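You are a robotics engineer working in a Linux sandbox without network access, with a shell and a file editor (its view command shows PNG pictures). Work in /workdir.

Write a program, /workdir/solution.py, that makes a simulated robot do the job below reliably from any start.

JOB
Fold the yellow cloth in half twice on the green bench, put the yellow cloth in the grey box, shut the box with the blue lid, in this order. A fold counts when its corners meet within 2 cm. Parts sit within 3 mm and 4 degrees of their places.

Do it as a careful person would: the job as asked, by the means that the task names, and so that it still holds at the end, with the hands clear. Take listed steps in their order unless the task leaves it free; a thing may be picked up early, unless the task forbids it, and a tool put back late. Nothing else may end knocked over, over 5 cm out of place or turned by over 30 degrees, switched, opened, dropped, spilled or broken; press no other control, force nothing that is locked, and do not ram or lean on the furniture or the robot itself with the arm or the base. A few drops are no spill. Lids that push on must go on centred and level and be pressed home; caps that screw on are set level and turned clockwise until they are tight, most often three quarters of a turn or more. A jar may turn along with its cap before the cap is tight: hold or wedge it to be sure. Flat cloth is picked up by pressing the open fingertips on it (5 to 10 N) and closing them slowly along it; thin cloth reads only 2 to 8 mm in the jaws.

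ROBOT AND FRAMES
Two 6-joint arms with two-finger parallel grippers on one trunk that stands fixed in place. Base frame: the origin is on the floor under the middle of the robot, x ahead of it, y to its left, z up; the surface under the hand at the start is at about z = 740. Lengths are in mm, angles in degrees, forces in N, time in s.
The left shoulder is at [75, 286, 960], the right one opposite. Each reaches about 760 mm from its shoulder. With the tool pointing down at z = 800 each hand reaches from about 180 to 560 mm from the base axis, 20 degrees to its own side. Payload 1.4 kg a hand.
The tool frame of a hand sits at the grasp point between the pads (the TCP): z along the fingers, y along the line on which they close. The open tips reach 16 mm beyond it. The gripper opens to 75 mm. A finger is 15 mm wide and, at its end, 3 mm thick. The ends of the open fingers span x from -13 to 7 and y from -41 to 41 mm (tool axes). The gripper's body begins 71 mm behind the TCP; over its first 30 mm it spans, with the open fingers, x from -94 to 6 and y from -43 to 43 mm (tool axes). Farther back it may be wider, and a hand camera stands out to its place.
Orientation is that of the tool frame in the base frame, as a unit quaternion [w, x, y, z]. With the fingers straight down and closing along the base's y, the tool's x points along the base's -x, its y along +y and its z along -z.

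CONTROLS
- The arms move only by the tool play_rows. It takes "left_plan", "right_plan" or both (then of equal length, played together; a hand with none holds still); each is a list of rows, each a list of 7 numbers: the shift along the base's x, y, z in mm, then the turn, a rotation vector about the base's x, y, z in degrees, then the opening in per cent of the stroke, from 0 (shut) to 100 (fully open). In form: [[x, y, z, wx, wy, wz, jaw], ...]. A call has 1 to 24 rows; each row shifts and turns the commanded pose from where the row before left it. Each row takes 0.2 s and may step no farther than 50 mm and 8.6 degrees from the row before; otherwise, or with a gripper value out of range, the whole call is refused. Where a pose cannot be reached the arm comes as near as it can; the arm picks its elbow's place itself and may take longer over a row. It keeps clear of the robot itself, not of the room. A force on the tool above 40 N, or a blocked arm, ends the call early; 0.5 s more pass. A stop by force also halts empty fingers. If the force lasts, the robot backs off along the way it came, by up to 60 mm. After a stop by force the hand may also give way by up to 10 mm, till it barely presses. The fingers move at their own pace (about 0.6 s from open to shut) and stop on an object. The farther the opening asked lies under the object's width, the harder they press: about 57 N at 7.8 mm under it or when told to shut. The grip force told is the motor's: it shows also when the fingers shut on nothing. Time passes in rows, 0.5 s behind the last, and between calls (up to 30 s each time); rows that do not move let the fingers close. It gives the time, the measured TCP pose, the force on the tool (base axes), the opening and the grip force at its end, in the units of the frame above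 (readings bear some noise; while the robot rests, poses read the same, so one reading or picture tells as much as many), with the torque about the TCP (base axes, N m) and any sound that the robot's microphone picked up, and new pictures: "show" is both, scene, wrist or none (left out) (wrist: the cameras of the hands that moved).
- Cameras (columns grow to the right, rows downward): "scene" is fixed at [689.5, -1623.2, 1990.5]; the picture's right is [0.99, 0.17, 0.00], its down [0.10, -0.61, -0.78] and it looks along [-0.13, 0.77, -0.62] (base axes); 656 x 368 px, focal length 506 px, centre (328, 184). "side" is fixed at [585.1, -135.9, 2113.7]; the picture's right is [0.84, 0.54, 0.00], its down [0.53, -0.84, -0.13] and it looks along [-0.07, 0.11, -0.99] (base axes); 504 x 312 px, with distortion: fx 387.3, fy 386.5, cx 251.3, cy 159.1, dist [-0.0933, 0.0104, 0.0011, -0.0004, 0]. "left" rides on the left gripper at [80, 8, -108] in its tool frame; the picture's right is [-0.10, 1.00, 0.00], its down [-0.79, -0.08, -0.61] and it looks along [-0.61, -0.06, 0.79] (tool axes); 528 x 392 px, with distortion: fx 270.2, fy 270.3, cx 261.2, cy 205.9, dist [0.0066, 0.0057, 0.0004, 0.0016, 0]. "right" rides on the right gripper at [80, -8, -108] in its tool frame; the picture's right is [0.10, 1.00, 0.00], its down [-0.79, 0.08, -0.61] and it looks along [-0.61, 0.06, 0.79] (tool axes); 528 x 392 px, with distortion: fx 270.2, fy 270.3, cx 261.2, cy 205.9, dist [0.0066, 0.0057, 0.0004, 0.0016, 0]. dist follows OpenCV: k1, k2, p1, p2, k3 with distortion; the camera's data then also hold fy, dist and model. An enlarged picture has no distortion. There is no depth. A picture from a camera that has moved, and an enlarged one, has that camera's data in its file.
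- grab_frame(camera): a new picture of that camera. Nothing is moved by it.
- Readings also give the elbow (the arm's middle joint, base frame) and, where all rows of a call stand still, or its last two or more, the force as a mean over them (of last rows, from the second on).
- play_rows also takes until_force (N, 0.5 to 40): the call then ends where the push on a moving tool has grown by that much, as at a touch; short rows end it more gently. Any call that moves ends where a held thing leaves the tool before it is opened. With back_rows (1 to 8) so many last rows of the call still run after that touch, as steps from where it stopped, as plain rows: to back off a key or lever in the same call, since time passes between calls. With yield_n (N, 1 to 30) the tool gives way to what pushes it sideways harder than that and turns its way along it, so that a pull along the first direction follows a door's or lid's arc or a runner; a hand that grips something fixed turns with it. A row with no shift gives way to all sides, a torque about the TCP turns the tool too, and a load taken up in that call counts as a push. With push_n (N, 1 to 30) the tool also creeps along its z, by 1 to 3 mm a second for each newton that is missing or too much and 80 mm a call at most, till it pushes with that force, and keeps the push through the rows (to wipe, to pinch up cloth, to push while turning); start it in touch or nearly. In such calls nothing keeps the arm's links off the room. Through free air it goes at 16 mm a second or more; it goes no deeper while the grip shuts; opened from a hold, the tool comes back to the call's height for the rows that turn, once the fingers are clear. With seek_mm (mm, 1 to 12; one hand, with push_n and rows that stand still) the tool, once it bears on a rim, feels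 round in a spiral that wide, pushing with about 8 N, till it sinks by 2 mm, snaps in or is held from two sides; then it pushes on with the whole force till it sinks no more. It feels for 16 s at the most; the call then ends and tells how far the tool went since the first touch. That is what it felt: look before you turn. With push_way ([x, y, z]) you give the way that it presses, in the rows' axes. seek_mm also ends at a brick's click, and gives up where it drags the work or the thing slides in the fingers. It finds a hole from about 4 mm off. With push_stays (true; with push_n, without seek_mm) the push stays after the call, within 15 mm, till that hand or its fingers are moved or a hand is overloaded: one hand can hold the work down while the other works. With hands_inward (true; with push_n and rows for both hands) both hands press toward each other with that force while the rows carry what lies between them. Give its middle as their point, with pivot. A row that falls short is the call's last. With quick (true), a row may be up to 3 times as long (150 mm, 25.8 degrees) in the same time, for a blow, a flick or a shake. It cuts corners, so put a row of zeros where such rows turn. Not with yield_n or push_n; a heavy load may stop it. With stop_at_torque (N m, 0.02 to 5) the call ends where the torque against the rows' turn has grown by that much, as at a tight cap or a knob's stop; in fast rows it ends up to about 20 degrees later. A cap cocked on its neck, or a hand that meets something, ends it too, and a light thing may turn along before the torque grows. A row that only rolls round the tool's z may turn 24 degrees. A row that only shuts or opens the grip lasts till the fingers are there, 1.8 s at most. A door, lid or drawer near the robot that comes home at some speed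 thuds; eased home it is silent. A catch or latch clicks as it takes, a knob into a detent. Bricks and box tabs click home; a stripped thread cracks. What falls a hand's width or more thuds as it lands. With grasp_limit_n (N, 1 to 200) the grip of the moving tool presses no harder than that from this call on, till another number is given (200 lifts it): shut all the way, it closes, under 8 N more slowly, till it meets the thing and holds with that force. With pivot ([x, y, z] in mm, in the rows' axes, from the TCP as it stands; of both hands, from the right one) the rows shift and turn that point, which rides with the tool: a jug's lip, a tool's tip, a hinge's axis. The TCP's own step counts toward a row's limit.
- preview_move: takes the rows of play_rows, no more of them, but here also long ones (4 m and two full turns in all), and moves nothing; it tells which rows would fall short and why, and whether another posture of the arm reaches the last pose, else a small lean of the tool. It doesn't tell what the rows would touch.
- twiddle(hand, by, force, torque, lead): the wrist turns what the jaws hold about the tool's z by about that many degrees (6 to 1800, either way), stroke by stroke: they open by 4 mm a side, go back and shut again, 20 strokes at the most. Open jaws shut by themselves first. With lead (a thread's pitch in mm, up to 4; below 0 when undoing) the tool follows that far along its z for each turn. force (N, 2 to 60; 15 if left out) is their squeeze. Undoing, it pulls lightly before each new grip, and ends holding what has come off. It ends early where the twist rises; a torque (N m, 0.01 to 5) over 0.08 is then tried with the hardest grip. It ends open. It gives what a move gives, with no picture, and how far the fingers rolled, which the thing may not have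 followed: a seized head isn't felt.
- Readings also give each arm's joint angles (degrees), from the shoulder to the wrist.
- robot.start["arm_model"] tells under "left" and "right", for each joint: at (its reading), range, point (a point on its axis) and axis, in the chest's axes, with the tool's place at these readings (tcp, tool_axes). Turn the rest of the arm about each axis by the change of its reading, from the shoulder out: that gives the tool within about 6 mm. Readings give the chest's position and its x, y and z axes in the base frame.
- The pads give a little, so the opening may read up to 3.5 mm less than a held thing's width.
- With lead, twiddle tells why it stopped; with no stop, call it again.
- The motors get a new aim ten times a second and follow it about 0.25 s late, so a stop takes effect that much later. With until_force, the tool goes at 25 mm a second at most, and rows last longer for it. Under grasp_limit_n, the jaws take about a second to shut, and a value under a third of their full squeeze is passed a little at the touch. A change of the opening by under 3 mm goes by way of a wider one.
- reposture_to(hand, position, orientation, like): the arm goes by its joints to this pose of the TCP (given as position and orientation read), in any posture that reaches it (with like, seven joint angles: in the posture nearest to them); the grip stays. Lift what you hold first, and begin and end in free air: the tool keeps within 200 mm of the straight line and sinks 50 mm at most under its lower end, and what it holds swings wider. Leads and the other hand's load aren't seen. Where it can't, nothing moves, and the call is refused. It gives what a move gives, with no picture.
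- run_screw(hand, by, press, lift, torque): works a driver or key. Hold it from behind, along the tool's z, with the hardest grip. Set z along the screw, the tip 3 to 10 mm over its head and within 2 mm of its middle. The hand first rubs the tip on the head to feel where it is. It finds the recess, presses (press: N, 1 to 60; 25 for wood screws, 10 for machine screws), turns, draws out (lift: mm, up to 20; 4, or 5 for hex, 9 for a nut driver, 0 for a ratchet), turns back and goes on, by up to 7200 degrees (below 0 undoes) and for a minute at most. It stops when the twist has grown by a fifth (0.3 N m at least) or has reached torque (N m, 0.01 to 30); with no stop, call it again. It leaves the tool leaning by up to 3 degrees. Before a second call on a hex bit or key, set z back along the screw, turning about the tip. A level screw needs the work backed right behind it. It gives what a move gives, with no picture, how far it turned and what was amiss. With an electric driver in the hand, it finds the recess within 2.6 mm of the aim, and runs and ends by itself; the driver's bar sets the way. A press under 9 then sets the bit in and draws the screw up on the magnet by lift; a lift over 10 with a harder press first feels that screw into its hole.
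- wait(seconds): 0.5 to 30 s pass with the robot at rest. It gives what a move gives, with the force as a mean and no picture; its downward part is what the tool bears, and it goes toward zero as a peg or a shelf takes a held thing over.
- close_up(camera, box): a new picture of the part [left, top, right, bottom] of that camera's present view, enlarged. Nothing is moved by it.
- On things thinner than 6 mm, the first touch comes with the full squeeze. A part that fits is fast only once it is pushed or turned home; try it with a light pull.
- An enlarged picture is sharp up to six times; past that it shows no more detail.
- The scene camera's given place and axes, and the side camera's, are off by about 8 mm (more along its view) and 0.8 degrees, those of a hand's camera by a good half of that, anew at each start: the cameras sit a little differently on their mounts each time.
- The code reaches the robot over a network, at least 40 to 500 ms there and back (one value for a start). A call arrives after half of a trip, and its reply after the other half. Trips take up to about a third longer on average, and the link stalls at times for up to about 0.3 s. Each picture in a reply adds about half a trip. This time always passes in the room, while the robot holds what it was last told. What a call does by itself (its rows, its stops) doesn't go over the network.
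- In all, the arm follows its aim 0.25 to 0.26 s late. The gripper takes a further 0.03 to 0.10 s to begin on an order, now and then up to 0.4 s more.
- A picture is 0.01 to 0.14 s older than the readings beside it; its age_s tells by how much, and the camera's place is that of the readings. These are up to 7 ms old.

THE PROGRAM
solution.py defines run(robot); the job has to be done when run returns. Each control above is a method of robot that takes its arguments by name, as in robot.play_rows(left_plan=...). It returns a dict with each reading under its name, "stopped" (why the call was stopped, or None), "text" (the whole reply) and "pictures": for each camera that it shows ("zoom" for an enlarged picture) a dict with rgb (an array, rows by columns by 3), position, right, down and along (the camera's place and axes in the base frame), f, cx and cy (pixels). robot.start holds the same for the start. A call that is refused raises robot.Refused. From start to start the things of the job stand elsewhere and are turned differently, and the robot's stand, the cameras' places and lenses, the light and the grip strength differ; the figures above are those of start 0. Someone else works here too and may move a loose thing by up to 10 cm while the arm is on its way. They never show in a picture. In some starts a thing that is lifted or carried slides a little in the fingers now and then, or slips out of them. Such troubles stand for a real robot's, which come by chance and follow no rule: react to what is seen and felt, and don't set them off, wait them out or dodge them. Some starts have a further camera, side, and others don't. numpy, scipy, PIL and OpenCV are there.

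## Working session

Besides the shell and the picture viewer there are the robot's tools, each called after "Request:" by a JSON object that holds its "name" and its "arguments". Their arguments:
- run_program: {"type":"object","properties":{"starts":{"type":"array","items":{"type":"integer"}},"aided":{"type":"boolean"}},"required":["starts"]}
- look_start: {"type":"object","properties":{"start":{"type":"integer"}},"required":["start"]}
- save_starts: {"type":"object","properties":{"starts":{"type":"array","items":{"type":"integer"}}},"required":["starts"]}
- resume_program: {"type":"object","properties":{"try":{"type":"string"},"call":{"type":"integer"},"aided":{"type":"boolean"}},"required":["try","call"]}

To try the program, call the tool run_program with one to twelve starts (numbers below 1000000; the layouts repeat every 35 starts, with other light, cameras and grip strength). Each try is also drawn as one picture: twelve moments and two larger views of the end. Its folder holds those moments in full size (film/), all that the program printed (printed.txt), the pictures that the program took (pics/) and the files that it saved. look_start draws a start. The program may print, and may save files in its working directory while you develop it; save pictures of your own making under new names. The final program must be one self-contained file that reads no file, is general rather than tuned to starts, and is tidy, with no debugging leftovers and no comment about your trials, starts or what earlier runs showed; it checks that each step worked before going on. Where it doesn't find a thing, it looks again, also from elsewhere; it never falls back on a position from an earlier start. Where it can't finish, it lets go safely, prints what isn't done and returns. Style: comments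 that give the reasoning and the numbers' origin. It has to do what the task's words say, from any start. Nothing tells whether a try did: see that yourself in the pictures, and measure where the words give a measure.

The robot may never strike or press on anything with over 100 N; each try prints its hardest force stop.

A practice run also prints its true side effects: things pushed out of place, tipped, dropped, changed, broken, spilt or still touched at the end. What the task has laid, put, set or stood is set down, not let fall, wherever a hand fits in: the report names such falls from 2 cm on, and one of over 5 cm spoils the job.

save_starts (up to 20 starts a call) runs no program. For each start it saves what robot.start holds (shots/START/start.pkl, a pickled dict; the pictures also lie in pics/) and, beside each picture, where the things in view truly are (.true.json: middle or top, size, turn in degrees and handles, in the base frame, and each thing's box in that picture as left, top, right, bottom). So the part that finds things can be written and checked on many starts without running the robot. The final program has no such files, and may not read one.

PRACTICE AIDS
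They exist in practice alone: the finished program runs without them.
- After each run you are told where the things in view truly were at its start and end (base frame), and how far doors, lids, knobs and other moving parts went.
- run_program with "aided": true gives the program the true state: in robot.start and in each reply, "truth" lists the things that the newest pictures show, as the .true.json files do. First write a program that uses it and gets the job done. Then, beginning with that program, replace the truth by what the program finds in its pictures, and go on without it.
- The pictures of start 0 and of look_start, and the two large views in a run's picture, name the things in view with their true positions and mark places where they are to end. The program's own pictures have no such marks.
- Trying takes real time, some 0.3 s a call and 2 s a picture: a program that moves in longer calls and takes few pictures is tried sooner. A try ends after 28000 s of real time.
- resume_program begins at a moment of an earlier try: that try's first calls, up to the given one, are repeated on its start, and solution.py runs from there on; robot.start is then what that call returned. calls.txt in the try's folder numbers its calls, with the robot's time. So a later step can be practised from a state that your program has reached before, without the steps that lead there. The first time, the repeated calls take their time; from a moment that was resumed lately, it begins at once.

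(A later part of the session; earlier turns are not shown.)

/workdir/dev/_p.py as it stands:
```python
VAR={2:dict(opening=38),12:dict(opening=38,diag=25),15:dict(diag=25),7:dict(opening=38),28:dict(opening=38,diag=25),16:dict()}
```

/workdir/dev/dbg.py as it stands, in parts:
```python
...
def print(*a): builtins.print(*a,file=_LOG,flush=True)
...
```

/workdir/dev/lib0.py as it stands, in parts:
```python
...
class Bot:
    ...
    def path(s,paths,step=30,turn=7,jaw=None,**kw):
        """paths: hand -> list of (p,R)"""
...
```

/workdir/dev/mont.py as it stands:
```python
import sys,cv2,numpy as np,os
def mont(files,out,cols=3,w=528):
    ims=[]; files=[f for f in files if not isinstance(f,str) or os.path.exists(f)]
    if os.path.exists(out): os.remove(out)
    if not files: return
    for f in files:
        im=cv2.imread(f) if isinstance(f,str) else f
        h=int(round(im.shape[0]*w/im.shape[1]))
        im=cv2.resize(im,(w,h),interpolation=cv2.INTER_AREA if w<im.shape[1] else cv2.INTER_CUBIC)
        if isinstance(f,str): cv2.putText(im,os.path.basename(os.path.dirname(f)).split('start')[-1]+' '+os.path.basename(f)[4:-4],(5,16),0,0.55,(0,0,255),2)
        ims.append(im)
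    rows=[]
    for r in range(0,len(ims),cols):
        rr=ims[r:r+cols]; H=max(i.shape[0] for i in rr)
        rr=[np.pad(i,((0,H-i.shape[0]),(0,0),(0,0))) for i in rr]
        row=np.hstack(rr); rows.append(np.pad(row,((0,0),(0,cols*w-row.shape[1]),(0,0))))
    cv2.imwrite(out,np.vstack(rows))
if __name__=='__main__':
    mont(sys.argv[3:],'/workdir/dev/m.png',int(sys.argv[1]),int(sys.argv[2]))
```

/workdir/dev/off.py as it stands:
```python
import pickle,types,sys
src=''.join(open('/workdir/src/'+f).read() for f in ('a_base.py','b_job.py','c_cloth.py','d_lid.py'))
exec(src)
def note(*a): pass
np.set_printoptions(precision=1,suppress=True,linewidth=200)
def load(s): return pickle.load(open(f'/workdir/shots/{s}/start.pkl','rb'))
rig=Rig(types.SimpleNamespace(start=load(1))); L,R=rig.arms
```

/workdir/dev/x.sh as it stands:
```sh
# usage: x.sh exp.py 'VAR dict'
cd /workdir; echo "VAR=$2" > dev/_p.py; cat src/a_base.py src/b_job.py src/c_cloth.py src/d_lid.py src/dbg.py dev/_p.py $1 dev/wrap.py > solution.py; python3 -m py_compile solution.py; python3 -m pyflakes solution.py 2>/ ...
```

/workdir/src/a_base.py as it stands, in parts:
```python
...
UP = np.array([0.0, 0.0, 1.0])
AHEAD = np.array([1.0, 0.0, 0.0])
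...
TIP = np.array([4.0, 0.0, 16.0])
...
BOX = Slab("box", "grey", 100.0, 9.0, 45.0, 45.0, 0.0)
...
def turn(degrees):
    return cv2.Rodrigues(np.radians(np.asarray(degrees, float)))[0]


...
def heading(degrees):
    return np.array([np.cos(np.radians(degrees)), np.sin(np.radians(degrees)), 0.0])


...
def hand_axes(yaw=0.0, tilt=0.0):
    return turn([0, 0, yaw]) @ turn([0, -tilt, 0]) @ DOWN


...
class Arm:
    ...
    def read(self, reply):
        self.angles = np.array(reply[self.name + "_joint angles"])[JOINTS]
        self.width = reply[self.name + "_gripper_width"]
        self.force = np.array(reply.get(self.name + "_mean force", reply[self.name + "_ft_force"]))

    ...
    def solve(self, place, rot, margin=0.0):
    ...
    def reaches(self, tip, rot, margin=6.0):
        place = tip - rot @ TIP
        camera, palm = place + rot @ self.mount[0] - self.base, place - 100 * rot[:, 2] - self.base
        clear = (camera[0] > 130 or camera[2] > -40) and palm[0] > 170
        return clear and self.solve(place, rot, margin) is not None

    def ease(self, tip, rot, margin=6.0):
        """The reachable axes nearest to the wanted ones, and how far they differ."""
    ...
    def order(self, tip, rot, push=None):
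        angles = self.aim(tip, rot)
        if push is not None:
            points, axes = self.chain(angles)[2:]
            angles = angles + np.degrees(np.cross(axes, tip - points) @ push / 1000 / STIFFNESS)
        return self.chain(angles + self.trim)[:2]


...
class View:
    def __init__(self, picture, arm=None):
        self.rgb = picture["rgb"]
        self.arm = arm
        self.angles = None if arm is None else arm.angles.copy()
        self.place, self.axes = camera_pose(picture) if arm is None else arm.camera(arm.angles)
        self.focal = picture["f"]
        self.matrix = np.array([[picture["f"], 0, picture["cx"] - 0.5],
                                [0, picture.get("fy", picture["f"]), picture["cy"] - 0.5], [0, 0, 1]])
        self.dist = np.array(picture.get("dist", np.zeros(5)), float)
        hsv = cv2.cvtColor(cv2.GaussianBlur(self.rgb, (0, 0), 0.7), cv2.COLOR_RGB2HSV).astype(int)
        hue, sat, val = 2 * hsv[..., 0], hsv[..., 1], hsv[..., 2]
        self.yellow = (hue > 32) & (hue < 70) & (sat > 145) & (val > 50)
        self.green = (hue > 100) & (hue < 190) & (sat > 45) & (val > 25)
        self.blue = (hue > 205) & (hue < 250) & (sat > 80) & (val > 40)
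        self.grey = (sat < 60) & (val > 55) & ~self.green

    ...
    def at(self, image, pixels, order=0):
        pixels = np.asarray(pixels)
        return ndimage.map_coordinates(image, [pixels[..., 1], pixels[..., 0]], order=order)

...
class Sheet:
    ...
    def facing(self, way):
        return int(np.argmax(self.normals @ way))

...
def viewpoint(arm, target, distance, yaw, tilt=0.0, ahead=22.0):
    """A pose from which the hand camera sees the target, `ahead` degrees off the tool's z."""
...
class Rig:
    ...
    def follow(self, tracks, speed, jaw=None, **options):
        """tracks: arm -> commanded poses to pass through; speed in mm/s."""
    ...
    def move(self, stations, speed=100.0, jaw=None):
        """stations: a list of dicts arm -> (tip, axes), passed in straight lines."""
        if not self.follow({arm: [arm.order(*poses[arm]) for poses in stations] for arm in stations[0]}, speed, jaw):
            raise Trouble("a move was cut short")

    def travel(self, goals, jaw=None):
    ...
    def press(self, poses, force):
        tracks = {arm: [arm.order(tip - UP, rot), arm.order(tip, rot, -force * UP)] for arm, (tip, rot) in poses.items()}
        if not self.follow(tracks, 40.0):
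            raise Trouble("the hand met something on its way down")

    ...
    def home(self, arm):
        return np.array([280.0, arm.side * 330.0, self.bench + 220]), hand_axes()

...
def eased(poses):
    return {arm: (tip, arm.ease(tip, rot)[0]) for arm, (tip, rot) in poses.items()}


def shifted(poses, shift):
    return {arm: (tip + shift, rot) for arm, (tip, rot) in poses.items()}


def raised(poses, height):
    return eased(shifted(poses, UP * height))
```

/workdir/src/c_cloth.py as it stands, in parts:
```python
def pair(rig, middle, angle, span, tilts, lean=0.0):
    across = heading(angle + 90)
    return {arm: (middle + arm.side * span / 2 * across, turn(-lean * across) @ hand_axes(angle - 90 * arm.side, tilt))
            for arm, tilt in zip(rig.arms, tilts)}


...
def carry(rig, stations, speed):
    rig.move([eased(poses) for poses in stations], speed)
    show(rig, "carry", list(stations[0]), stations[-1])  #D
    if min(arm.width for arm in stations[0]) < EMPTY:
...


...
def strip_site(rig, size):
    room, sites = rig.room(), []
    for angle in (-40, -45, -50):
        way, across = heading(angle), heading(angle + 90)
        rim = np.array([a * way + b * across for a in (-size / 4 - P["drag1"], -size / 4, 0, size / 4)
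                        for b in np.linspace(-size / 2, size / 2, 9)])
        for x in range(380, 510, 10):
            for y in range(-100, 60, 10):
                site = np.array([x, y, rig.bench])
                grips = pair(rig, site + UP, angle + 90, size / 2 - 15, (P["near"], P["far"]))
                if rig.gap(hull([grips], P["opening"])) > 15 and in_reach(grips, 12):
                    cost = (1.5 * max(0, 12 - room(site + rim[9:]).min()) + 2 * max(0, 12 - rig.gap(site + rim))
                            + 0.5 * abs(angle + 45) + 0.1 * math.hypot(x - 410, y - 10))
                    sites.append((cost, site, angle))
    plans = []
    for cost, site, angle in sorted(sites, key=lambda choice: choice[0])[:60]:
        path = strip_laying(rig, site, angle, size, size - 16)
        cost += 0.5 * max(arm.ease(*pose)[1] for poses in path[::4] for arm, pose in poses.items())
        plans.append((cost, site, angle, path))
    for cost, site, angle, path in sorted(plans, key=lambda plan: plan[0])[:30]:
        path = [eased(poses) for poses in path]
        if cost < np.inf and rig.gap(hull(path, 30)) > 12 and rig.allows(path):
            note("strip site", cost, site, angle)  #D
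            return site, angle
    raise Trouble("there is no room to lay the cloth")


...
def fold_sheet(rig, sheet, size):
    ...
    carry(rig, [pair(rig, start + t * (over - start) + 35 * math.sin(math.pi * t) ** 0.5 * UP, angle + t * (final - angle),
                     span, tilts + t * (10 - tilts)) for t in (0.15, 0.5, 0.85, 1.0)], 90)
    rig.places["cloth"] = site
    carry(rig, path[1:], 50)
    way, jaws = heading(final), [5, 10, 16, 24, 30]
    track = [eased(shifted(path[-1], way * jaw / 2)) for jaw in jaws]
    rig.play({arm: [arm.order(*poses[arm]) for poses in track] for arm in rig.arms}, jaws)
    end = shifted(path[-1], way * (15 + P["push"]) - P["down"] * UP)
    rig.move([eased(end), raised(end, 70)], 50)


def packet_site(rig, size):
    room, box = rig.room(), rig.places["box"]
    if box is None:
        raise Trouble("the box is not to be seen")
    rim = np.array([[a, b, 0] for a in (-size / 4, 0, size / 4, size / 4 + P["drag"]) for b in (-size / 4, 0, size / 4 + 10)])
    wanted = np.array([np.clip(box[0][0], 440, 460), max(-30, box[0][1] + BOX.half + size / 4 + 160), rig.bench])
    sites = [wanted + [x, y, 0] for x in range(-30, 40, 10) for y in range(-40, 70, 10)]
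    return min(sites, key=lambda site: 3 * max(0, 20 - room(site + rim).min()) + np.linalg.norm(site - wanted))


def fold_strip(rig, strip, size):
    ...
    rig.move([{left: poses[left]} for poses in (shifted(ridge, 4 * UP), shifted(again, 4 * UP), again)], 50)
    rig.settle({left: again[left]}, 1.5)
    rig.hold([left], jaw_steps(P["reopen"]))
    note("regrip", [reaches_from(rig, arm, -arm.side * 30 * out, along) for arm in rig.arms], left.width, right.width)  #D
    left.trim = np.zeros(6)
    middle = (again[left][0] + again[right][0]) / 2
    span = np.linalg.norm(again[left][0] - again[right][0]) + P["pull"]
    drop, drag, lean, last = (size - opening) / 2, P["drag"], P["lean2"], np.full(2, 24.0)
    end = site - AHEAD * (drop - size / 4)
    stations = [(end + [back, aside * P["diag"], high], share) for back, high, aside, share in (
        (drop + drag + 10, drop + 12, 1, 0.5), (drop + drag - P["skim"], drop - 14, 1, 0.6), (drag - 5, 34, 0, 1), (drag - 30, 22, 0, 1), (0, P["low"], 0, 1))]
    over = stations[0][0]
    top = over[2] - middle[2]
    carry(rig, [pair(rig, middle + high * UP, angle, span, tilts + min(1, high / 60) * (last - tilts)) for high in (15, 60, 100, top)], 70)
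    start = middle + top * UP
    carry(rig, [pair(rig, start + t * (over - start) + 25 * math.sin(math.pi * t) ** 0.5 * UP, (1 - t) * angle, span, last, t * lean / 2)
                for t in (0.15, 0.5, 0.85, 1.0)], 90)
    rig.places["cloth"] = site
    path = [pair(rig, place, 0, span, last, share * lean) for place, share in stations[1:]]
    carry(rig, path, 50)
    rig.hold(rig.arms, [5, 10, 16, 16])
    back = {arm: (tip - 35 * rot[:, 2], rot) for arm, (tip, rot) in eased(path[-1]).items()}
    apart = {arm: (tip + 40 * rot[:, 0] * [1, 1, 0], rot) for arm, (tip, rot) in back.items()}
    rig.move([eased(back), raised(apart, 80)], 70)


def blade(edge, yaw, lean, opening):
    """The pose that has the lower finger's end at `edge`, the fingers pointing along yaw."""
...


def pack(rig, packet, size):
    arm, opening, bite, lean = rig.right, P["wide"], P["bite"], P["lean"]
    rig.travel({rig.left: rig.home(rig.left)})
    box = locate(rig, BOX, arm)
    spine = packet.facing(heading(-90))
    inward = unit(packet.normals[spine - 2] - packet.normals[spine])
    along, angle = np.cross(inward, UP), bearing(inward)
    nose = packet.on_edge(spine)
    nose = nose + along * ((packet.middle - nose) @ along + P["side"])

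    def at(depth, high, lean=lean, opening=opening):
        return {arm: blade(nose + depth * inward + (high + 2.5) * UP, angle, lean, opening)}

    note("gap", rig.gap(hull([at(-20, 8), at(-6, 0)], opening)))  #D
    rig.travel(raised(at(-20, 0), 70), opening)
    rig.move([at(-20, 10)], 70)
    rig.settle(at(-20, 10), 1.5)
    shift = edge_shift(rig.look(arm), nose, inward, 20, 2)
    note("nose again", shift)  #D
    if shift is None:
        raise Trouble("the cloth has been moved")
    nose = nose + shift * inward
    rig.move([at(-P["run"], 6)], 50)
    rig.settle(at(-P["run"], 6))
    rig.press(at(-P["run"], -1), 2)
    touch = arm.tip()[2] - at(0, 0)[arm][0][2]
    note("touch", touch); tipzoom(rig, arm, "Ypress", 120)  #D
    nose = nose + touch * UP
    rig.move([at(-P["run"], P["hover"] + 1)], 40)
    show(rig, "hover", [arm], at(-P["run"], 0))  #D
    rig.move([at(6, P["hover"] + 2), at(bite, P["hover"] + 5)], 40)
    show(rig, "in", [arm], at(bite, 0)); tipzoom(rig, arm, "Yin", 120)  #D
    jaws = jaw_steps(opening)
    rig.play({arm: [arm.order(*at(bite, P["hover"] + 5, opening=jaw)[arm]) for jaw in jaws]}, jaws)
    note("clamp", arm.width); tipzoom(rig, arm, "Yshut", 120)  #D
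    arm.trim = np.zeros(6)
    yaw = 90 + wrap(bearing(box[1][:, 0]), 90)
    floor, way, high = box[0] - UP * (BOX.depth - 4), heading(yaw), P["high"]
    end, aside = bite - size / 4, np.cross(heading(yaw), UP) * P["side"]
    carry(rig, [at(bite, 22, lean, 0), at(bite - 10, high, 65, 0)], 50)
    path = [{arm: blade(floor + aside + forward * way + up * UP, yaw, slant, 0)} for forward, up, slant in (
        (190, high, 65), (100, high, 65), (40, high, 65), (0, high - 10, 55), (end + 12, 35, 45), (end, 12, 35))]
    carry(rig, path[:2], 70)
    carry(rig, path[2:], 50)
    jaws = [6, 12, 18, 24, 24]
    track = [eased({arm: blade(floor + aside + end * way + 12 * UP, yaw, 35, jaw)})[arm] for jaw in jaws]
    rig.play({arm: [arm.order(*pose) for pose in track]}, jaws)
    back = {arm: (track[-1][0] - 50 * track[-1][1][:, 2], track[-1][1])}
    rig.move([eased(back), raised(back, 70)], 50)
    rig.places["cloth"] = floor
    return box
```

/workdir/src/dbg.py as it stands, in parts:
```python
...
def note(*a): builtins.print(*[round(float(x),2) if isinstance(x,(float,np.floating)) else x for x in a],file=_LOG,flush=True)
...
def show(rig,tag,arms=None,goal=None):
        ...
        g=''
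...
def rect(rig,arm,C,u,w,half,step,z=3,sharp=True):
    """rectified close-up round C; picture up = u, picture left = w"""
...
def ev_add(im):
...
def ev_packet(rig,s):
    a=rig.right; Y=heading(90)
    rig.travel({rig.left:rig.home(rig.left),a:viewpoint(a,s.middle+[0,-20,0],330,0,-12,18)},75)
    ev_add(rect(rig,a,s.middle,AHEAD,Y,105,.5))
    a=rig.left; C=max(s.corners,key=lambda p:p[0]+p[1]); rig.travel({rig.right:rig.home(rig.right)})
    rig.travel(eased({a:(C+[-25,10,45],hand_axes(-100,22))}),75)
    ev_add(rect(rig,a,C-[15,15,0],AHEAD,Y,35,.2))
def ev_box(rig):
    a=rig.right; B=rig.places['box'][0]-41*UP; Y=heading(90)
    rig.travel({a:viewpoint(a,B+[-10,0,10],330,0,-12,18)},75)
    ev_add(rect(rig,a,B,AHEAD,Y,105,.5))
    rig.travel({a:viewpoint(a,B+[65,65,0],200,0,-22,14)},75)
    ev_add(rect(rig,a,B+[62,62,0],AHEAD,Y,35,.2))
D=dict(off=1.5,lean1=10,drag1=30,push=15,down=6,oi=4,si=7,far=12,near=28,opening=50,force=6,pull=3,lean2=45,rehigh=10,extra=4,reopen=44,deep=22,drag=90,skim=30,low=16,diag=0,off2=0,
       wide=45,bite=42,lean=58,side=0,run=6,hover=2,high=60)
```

View /workdir/dev/m.png

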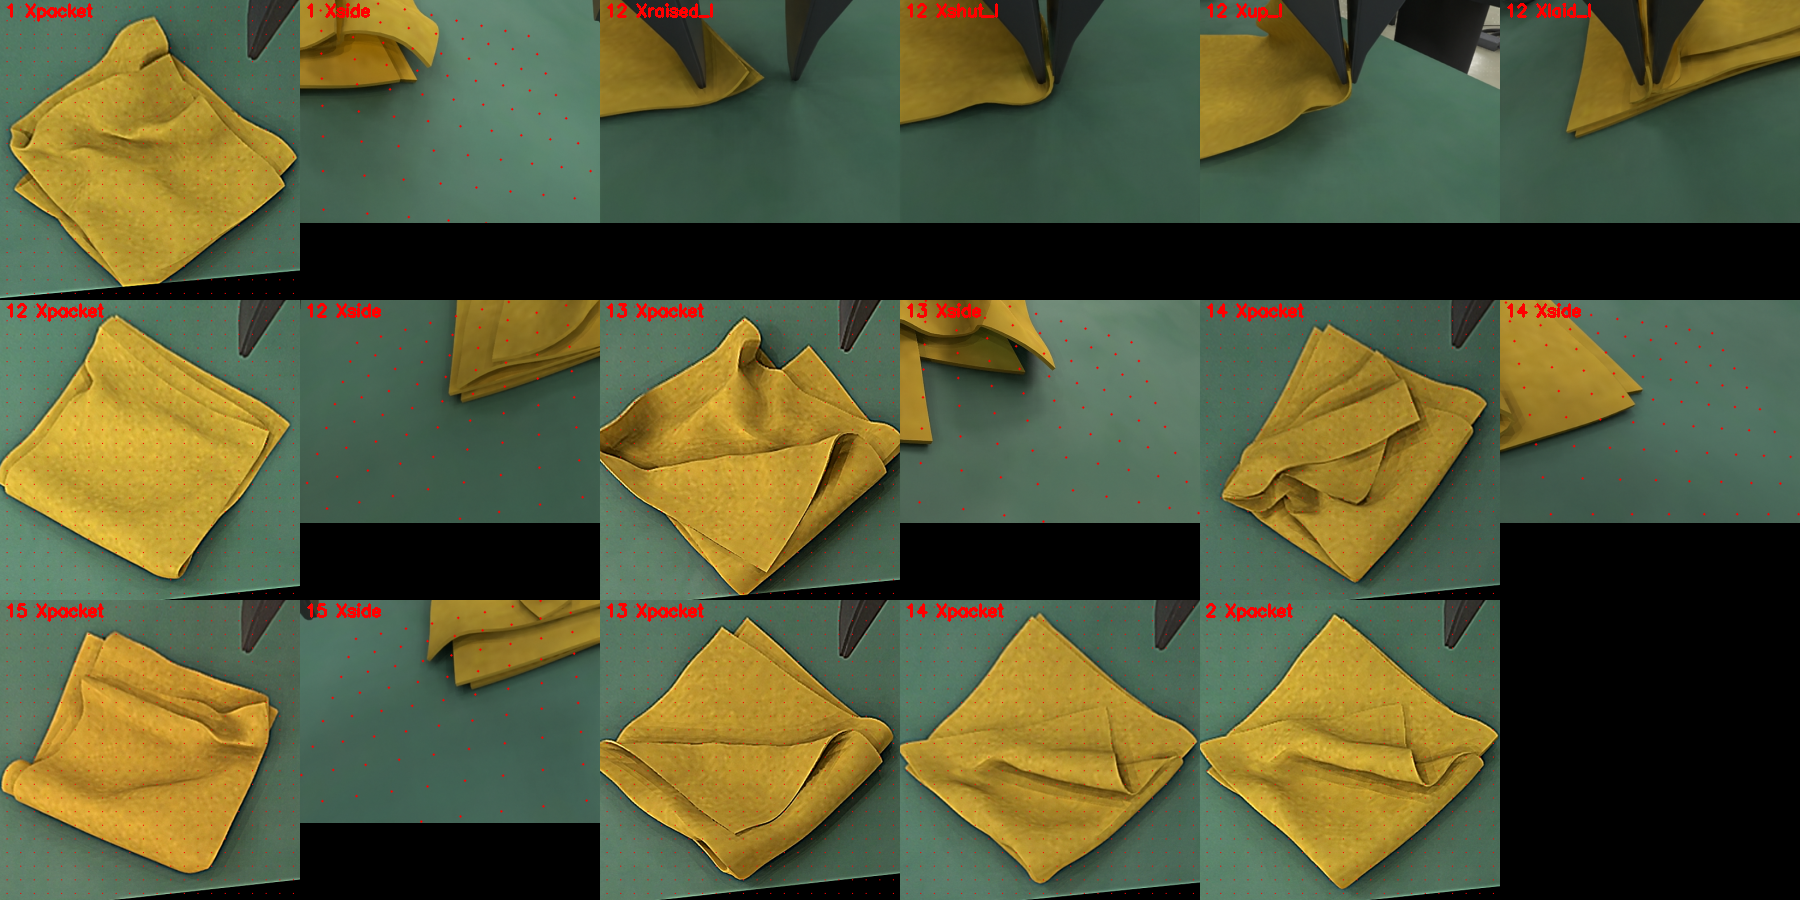

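```bash
cd /workdir; python3 dev/mont.py 6 300 $(ls runs/050_start{7,12,28}/z*_Y*.png) $(ls runs/050_start2/pics/*right.png | tail -1) $(ls runs/050_start15/pics/*right.png | tail -1) $(ls runs/050_start16/pics/*left.png | tail -3); grep -E "^(hover|in|settled) r" runs/050_start{7,12,28}/log.txt | tail -12 | cut -c1-170
```

```text
runs/050_start12/log.txt:settled r 33.5 [ 428.1 -158.1  749.3] err [ 0.3 -0.3  0.7] [ 0.3 -0.1 -0.1] F [-0.5  0.3  1.2] w 37.8
runs/050_start12/log.txt:settled r 82.6 [468.  -43.1 766.3] err [-0.5 -0.6 -0.3] [ 0.1 -0.2 -0.2] F [ 1.1 -0.7 -0.5] w 38.3
runs/050_start12/log.txt:settled r 154.1 [447.5 -69.3 772.8] err [-0.   0.5  0.6] [-0.1  0.1 -0.2] F [-1.1 -0.4  0.7] w 44.8
runs/050_start12/log.txt:settled r 157.6 [445.3 -50.8 767.4] err [-0.1 -0.4 -0.8] [-0.3  0.2  0.1] F [ 1.  -0.5  0.3] w 44.8
runs/050_start12/log.txt:hover r 160.3 [444.4 -50.1 763. ] err [-1.1  0.3  1.2] [-0.2  0.1  0.2] F [ 0.3 -1.   0.1] w 44.7
runs/050_start12/log.txt:in r 162.5 [438.3  -4.6 766.6] err [-2.  -1.9  4.8] [-0.5  0.4  0.2] F [-0.7 -0.1 -0.1] w 44.6
runs/050_start28/log.txt:settled r 34.7 [ 517.9 -104.1  746.6] err [-1.8 -0.6 -2.6] [-0.   0.3 -0.1] F [0.8 0.7 0.4] w 37.9
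runs/050_start28/log.txt:settled r 77.3 [534.9 -69.7 767.3] err [-0.5 -0.4  0.1] [-0.  -0.1 -0.1] F [ 1.4  1.2 -0.8] w 37.8
runs/050_start28/log.txt:settled r 153.4 [461.1 -13.4 772.8] err [ 0.1 -0.6  0. ] [ 0.2 -0.1  0.1] F [-3.7 -0.9  1.3] w 44.6
runs/050_start28/log.txt:settled r 154.7 [461.2   6.2 768.7] err [ 0.3  0.2 -0. ] [ 0.2 -0.1  0.1] F [-1.1 -0.1  0.4] w 44.6
runs/050_start28/log.txt:hover r 157.6 [461.9   7.5 764.9] err [1.  1.5 1.6] [0.2 0.  0.3] F [ 1.1 -0.5 -0.7] w 44.8
runs/050_start28/log.txt:in r 159.7 [460.7  54.2 771.6] err [0.2 0.1 8.3] [0.1 0.  0.1] F [-1.9 -1.7  0.5] w 44.8
```

View /workdir/dev/m.png

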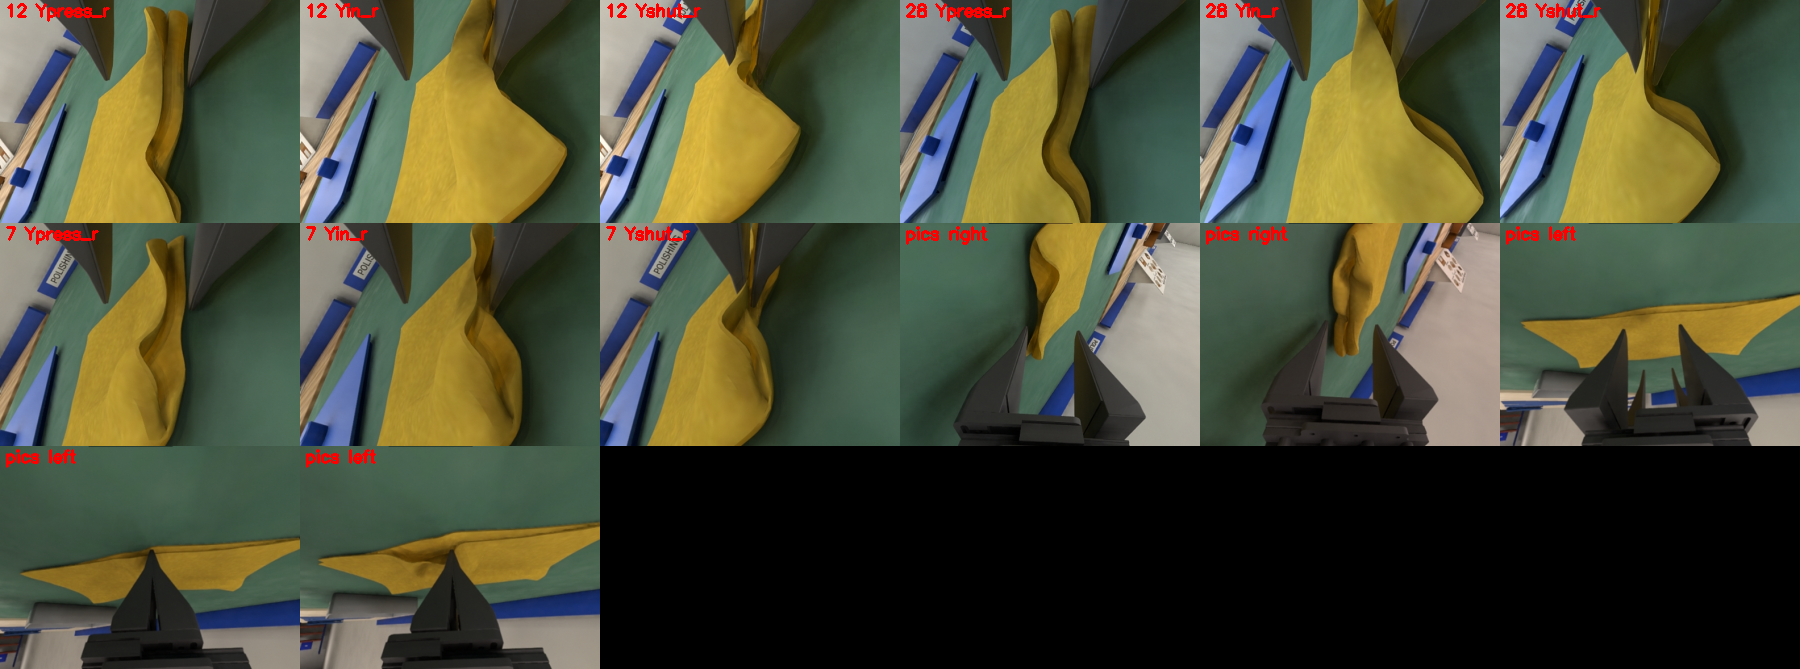

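```bash
cd /workdir; python3 - <<'E'
import cv2,glob,numpy as np
for s in (2,15):
    f=sorted(glob.glob(f'runs/050_start{s}/pics/*right.png'))[-1]; im=cv2.imread(f)
    hsv=cv2.cvtColor(cv2.GaussianBlur(im,(0,0),.7),cv2.COLOR_BGR2HSV).astype(int)
    for row in (120,160):
        print(s,row,[(2*h,s_,v) for h,s_,v in hsv[row,208:246:2].tolist()])
E
```

```text
2 120 [(126, 65, 75), (124, 65, 74), (124, 66, 73), (126, 68, 71), (124, 69, 67), (120, 65, 63), (116, 67, 57), (108, 80, 48), (108, 87, 41), (98, 102, 35), (100, 102, 30), (100, 113, 27), (98, 108, 26), (98, 112, 25), (90, 111, 23), (72, 162, 22), (46, 222, 46), (42, 206, 114), (42, 221, 121)]
2 160 [(124, 64, 72), (120, 64, 72), (120, 61, 71), (114, 67, 69), (112, 67, 65), (112, 68, 60), (106, 78, 52), (94, 93, 44), (90, 102, 40), (90, 110, 37), (92, 111, 30), (88, 104, 27), (92, 104, 27), (88, 104, 27), (88, 112, 25), (88, 127, 26), (72, 159, 24), (50, 201, 33), (46, 222, 46)]
15 120 [(130, 60, 72), (126, 64, 72), (128, 63, 69), (130, 68, 68), (130, 66, 66), (130, 67, 65), (128, 69, 63), (132, 66, 58), (134, 65, 51), (126, 69, 37), (100, 88, 26), (76, 122, 25), (46, 193, 49), (40, 191, 96), (42, 196, 116), (40, 196, 129), (40, 196, 139), (40, 194, 146), (40, 194, 154)]
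15 160 [(120, 53, 62), (116, 60, 64), (112, 59, 65), (112, 56, 64), (110, 53, 63), (116, 53, 63), (116, 53, 62), (116, 56, 59), (112, 65, 55), (108, 70, 51), (106, 71, 43), (102, 71, 36), (96, 80, 32), (90, 98, 26), (90, 106, 24), (78, 111, 23), (60, 146, 21), (42, 214, 44), (40, 209, 78)]
```

```bash
cd /workdir; python3 - <<'E'
s=open('src/a_base.py').read()
s=s.replace("(sat > 145) & (val > 50)","(sat > 145) & (val > 35)").replace("(hue > 100) & (hue < 190) & (sat > 45) & (val > 25)","(hue > 80) & (hue < 190) & (sat > 45) & (val > 18)")
open('src/a_base.py','w').write(s)
s=open('src/c_cloth.py').read()
s=s.replace('''        path = [eased(poses) for poses in path]
        if cost''','''        path = [eased(poses) for poses in path + [shifted(path[-1], 30 * heading(angle) - 10 * UP)]]
        if cost''')
s=s.replace('''    rig.move([eased(end), raised(end, 70)], 50)
''','''    rig.move([eased(end), raised(end, 22)], 50)
    if P["slide"]:
        spot = eased(pair(rig, site + way * (size / 4 - P["behind"]) + 3 * UP, final, size - 40, (10, 10)))
        rig.move([shifted(spot, 25 * UP)], 70, 0)
        rig.move([shifted(spot, 8 * UP)], 50)
        rig.press(spot, 4); show(rig, "slide0", None, spot)
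        end = eased(shifted(spot, way * P["slide"]))
        rig.follow({arm: [arm.order(*pose, -4 * UP)] for arm, pose in end.items()}, 20); show(rig, "slide1", None, end)
        rig.move([eased(end), raised(end, 22)], 50)
    rig.move([raised(end, 70)], 80)
''')
# fold 2: final heading
s=s.replace('''    rim = np.array([[a, b, 0] for a in (-size / 4, 0, size / 4, size / 4 + P["drag"]) for b in (-size / 4, 0, size / 4 + 10)])
    wanted = np.array([np.clip(box[0][0], 440, 460), max(-30, box[0][1] + BOX.half + size / 4 + 160), rig.bench])
''','''    rim = np.array([[a, b, 0] for a in (-size / 4, 0, size / 4, size / 4 + P["drag"]) for b in (-size / 4, 0, size / 4 + 10)]) @ turn(-UP * P["final"])
    wanted = np.array([np.clip(box[0][0], 440, 460), max(-30, box[0][1] + BOX.half + size / 4 + (160 if P["spine"] == 1 else 130)), rig.bench])
''')
s=s.replace('''    end = site - AHEAD * (drop - size / 4)
    stations = [(end + [back, aside * P["diag"], high], share)''','''    final = P["final"]
    end = site - heading(final) * (drop - size / 4)
    stations = [(end + turn(UP * final) @ [back, aside * P["diag"], high], share)''')
s=s.replace("(1 - t) * angle, span, last","angle + t * (final - angle), span, last").replace("pair(rig, place, 0, span, last, share * lean)","pair(rig, place, final, span, last, share * lean)")
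s=s.replace("spine = packet.facing(heading(-90))","spine = packet.facing(heading(P['final'] - 90 * P['spine']))")
s=s.replace('''    rig.move([at(6, P["hover"] + 2), at(bite, P["hover"] + 5)], 40)''','''    rig.move([at(14, P["hover"] + 1.5), at(bite, P["hover"] + 5)], 40)''')
a=s.index('    path = [{arm: blade(floor + aside + forward'); b=s.index('    jaws = [6, 12, 18, 24, 24]')
s=s[:a]+'''    path = [{arm: blade(floor + aside + forward * way + up * UP, yaw, slant, 0)} for forward, up, slant in (
        (100, high, 65), (40, high, 65), (0, high - 10, 55), (end + 12, 35, 45), (end, 12, 35))]
    tail = np.array([nose + (bite + 75) * inward + high * UP, floor + aside + 215 * way + high * UP])
    swing = [(tail[0] + t * (tail[1] - tail[0]), angle + t * (yaw - angle)) for t in np.linspace(0.2, 1, 5)]
    carry(rig, [{arm: blade(place - 85 * heading(facing), facing, 65, 0)} for place, facing in swing] + path[:1], 70)
    carry(rig, path[1:], 50)
'''+s[b:]
s=s.replace('''    note("gap",''','''    note("ease", angle, arm.ease(*at(-20, 10)[arm])[1], arm.solve(at(0, 0)[arm][0] - at(0, 0)[arm][1] @ TIP, at(0, 0)[arm][1]))  #D
    note("gap",''')
open('src/c_cloth.py','w').write(s)
s=open('src/dbg.py').read()
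s=s.replace("diag=0,off2=0,","diag=0,off2=0,slide=11,behind=40,final=0,spine=1,").replace("opening=50,force=6","opening=38,force=6")
s=s.replace('''    a=rig.right; Y=heading(90)
    rig.travel({rig.left:rig.home(rig.left),a:viewpoint(a,s.middle+[0,-20,0],330,0,-12,18)},75)
    ev_add(rect(rig,a,s.middle,AHEAD,Y,105,.5))
    a=rig.left; C=max(s.corners,key=lambda p:p[0]+p[1]); rig.travel({rig.right:rig.home(rig.right)})
    rig.travel(eased({a:(C+[-25,10,45],hand_axes(-100,22))}),75)
    ev_add(rect(rig,a,C-[15,15,0],AHEAD,Y,35,.2))''','''    a=rig.right; f=P['final']; X=heading(f); Y=heading(90+f)
    rig.travel({rig.left:rig.home(rig.left),a:viewpoint(a,s.middle+[0,-20,0],330,0,-12,18)},75)
    ev_add(rect(rig,a,s.middle,X,Y,105,.5))
    a=rig.left; C=max(s.corners,key=lambda p:p@(X+Y)); rig.travel({rig.right:rig.home(rig.right)})
    rig.travel(eased({a:(C-25*X+10*Y+45*UP,hand_axes(-100+f,22))}),75)
    ev_add(rect(rig,a,C-12*X-12*Y,X,Y,35,.2))''')
s=s.replace('''    rig.travel({a:viewpoint(a,B+[65,65,0],200,0,-22,14)},75)
    ev_add(rect(rig,a,B+[62,62,0],AHEAD,Y,35,.2))''','''    C=np.array([66 if P['spine']==1 else -66,66,0])
    rig.travel({a:viewpoint(a,B+C,200,0,-22,14)},75)
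    ev_add(rect(rig,a,B+C,AHEAD,Y,35,.2))''')
open('src/dbg.py','w').write(s)
E
cat > dev/t2.py <<'E'
exec(open('/workdir/dev/off.py').read())
for f in (0,10,20,25,30,40):
  for tilt in (10,0,25):
    o=[]
    for c in ([440,-30],[440,40],[460,70]):
        e=np.array([*c,743.])-80*heading(f); l=58
        rot=turn(-l*heading(f+90))@hand_axes(f-90,tilt); t=e+22*UP
        a=R.solve(t-rot@TIP,rot); o.append((None if a is None else np.round(a).astype(int).tolist(),R.reaches(t,rot)))
    print(f,tilt,o)
E
python3 dev/t2.py
```

```text
0 10 [(None, False), (None, False), (None, False)]
0 0 [(None, False), (None, False), (None, False)]
0 25 [(None, False), (None, False), (None, False)]
10 10 [(None, False), (None, False), (None, False)]
10 0 [([49, 41, 155, -67, 122, 113], False), (None, False), (None, False)]
10 25 [(None, False), (None, False), (None, False)]
20 10 [([47, 40, 156, -68, 122, 107], True), ([57, 40, 143, -50, 130, 114], False), ([57, 42, 134, -44, 130, 114], False)]
20 0 [([39, 43, 158, -78, 106, 101], True), ([51, 42, 147, -63, 116, 107], True), ([51, 43, 138, -56, 116, 108], True)]
20 25 [(None, False), (None, False), (None, False)]
25 10 [([42, 41, 158, -75, 115, 100], True), ([53, 41, 146, -58, 123, 107], True), ([53, 42, 137, -51, 123, 108], True)]
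25 0 [([34, 44, 159, -80, 98, 95], True), ([46, 42, 148, -67, 108, 102], True), ([48, 44, 140, -59, 109, 102], True)]
25 25 [([53, 38, 152, -55, 137, 112], True), (None, False), (None, False)]
30 10 [([37, 43, 159, -79, 106, 94], True), ([49, 41, 148, -64, 116, 101], True), ([50, 43, 139, -56, 116, 102], True)]
30 0 [([29, 44, 158, -80, 89, 89], True), ([42, 43, 149, -69, 100, 96], True), ([44, 44, 141, -62, 102, 97], True)]
30 25 [([49, 40, 155, -66, 130, 103], True), ([58, 40, 141, -47, 137, 111], True), ([58, 43, 133, -40, 137, 111], True)]
40 10 [([27, 43, 158, -80, 89, 83], True), ([40, 42, 149, -69, 100, 90], True), ([42, 43, 141, -62, 102, 91], True)]
40 0 [([20, 43, 155, -74, 73, 79], True), ([33, 43, 148, -68, 84, 87], True), ([36, 44, 140, -62, 87, 88], True)]
40 25 [([39, 43, 159, -80, 114, 89], True), ([50, 42, 147, -64, 124, 97], True), ([51, 43, 139, -56, 124, 97], True)]
```

```bash
cd /workdir; ls; ls dev src runs | head -120; wc -l src/*; cat dev/x.sh dev/v.sh dev/g.sh dev/f1.py
```

```text
__pycache__
dev
pics
runs
shots
solution.py
src
start0
dev:
_ck.py
_p.py
a_base_old.py
all_left.png
all_right.png
all_scene.png
all_side.png
an_cal.py
b.sh
b_job_old.py
boxes.py
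cams.py
core.py
dbg.py
e1.py
e10.py
e11.py
e12.py
e13.py
e14.py
e15.py
e16.py
e17.py
e18.py
e19.py
e2.py
e20.py
e21.py
e22.py
e23.py
e24.py
e25.py
e27.py
e3.py
e4.py
e5.py
e6.py
e7.py
e8.py
e9.py
e_cal.py
ev.py
ex.py
f1.py
f1a.py
fold.py
g.sh
kin.py
lay.py
lib0.py
list.py
m.png
m2.png
mk.sh
mkr.sh
mont.py
off.py
r22.py
r25.py
res.sh
t1.py
t2.py
t_away.py
t_cal.py
t_flip.py
t_k.py
t_plan.py
t_reach.py
t_spat.py
t_sq.py
t_x.py
tips.py
v.sh
wrap.py
x.sh

runs:
003_start0
004_start1
004_start12
005_start1
006_start1
007_start1
008_start1
009_start1
010_start1
011_start1
012_start1
012_start7
013_start1
014_start1
015_start1
016_start1
017_start0
017_start1
017_start27
017_start7
018_start7
019_start27
020_start1
021_start1
021_start12
021_start13
021_start14
021_start15
021_start2
021_start20
021_start24
022_start1
022_start12
022_start13
022_start14
022_start15
022_start2
022_start20
022_start24
023_start1
023_start12
023_start15
  688 src/a_base.py
  117 src/b_job.py
  291 src/c_cloth.py
  119 src/d_lid.py
  146 src/dbg.py
 1361 total
# usage: x.sh exp.py 'VAR dict'
cd /workdir; echo "VAR=$2" > dev/_p.py; cat src/a_base.py src/b_job.py src/c_cloth.py src/d_lid.py src/dbg.py dev/_p.py $1 dev/wrap.py > solution.py; python3 -m py_compile solution.py; python3 -m pyflakes solution.py 2>/dev/null | grep -v "multiple\|unused\|redefinition"; date
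# usage: v.sh ck exp.py 'dict(...)'
cd /workdir; python3 -c "
import base64,zlib,sys
print('CK=',base64.b64encode(zlib.compress(open('$1','rb').read())))" > dev/_ck.py; bash dev/x.sh "dev/_ck.py $2" "$3"
# usage: g.sh 'grep pattern' 'picture glob' cols width  -> over the starts of the newest run
cd /workdir; rm -f dev/m.png; date; n=$(ls runs | tail -1 | cut -c1-3); f=""
for d in $(ls -dv runs/${n}_*); do echo "## $d"; grep -E "$1" $d/log.txt | sed -E "s/\[.*err.*\] w/w/; s/array//g" | grep -v "moved. [123] " | cut -c1-${W:-170}; f="$f $(ls $d/$2 2>/dev/null)"; done
[ -n "$3" ] && python3 dev/mont.py $3 $4 $f
def run(robot):
    global P
    rig=Rig(robot); begin(rig); V=VAR.get(which(robot),{}); P={**D,**V}; note('VAR',V)
    sheet=survey(rig); size=sheet.lengths.mean()
    fold_sheet(rig,sheet,size); sheet=inspect(rig,10.0)
    if sheet.lengths.min()>250: fold_sheet(rig,sheet,size); sheet=inspect(rig,10.0)
    ev_strip(rig,sheet)
    checkpoint(rig,'s1',sheet=(sheet.corners,sheet.bows),size=size)
    fold_strip(rig,sheet,size); sheet=inspect(rig,10.0); ev_packet(rig,sheet)
    checkpoint(rig,'s2',sheet=(sheet.corners,sheet.bows),size=size)
    pack(rig,sheet,size); ev_box(rig)
    checkpoint(rig,'s3',size=size)
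```

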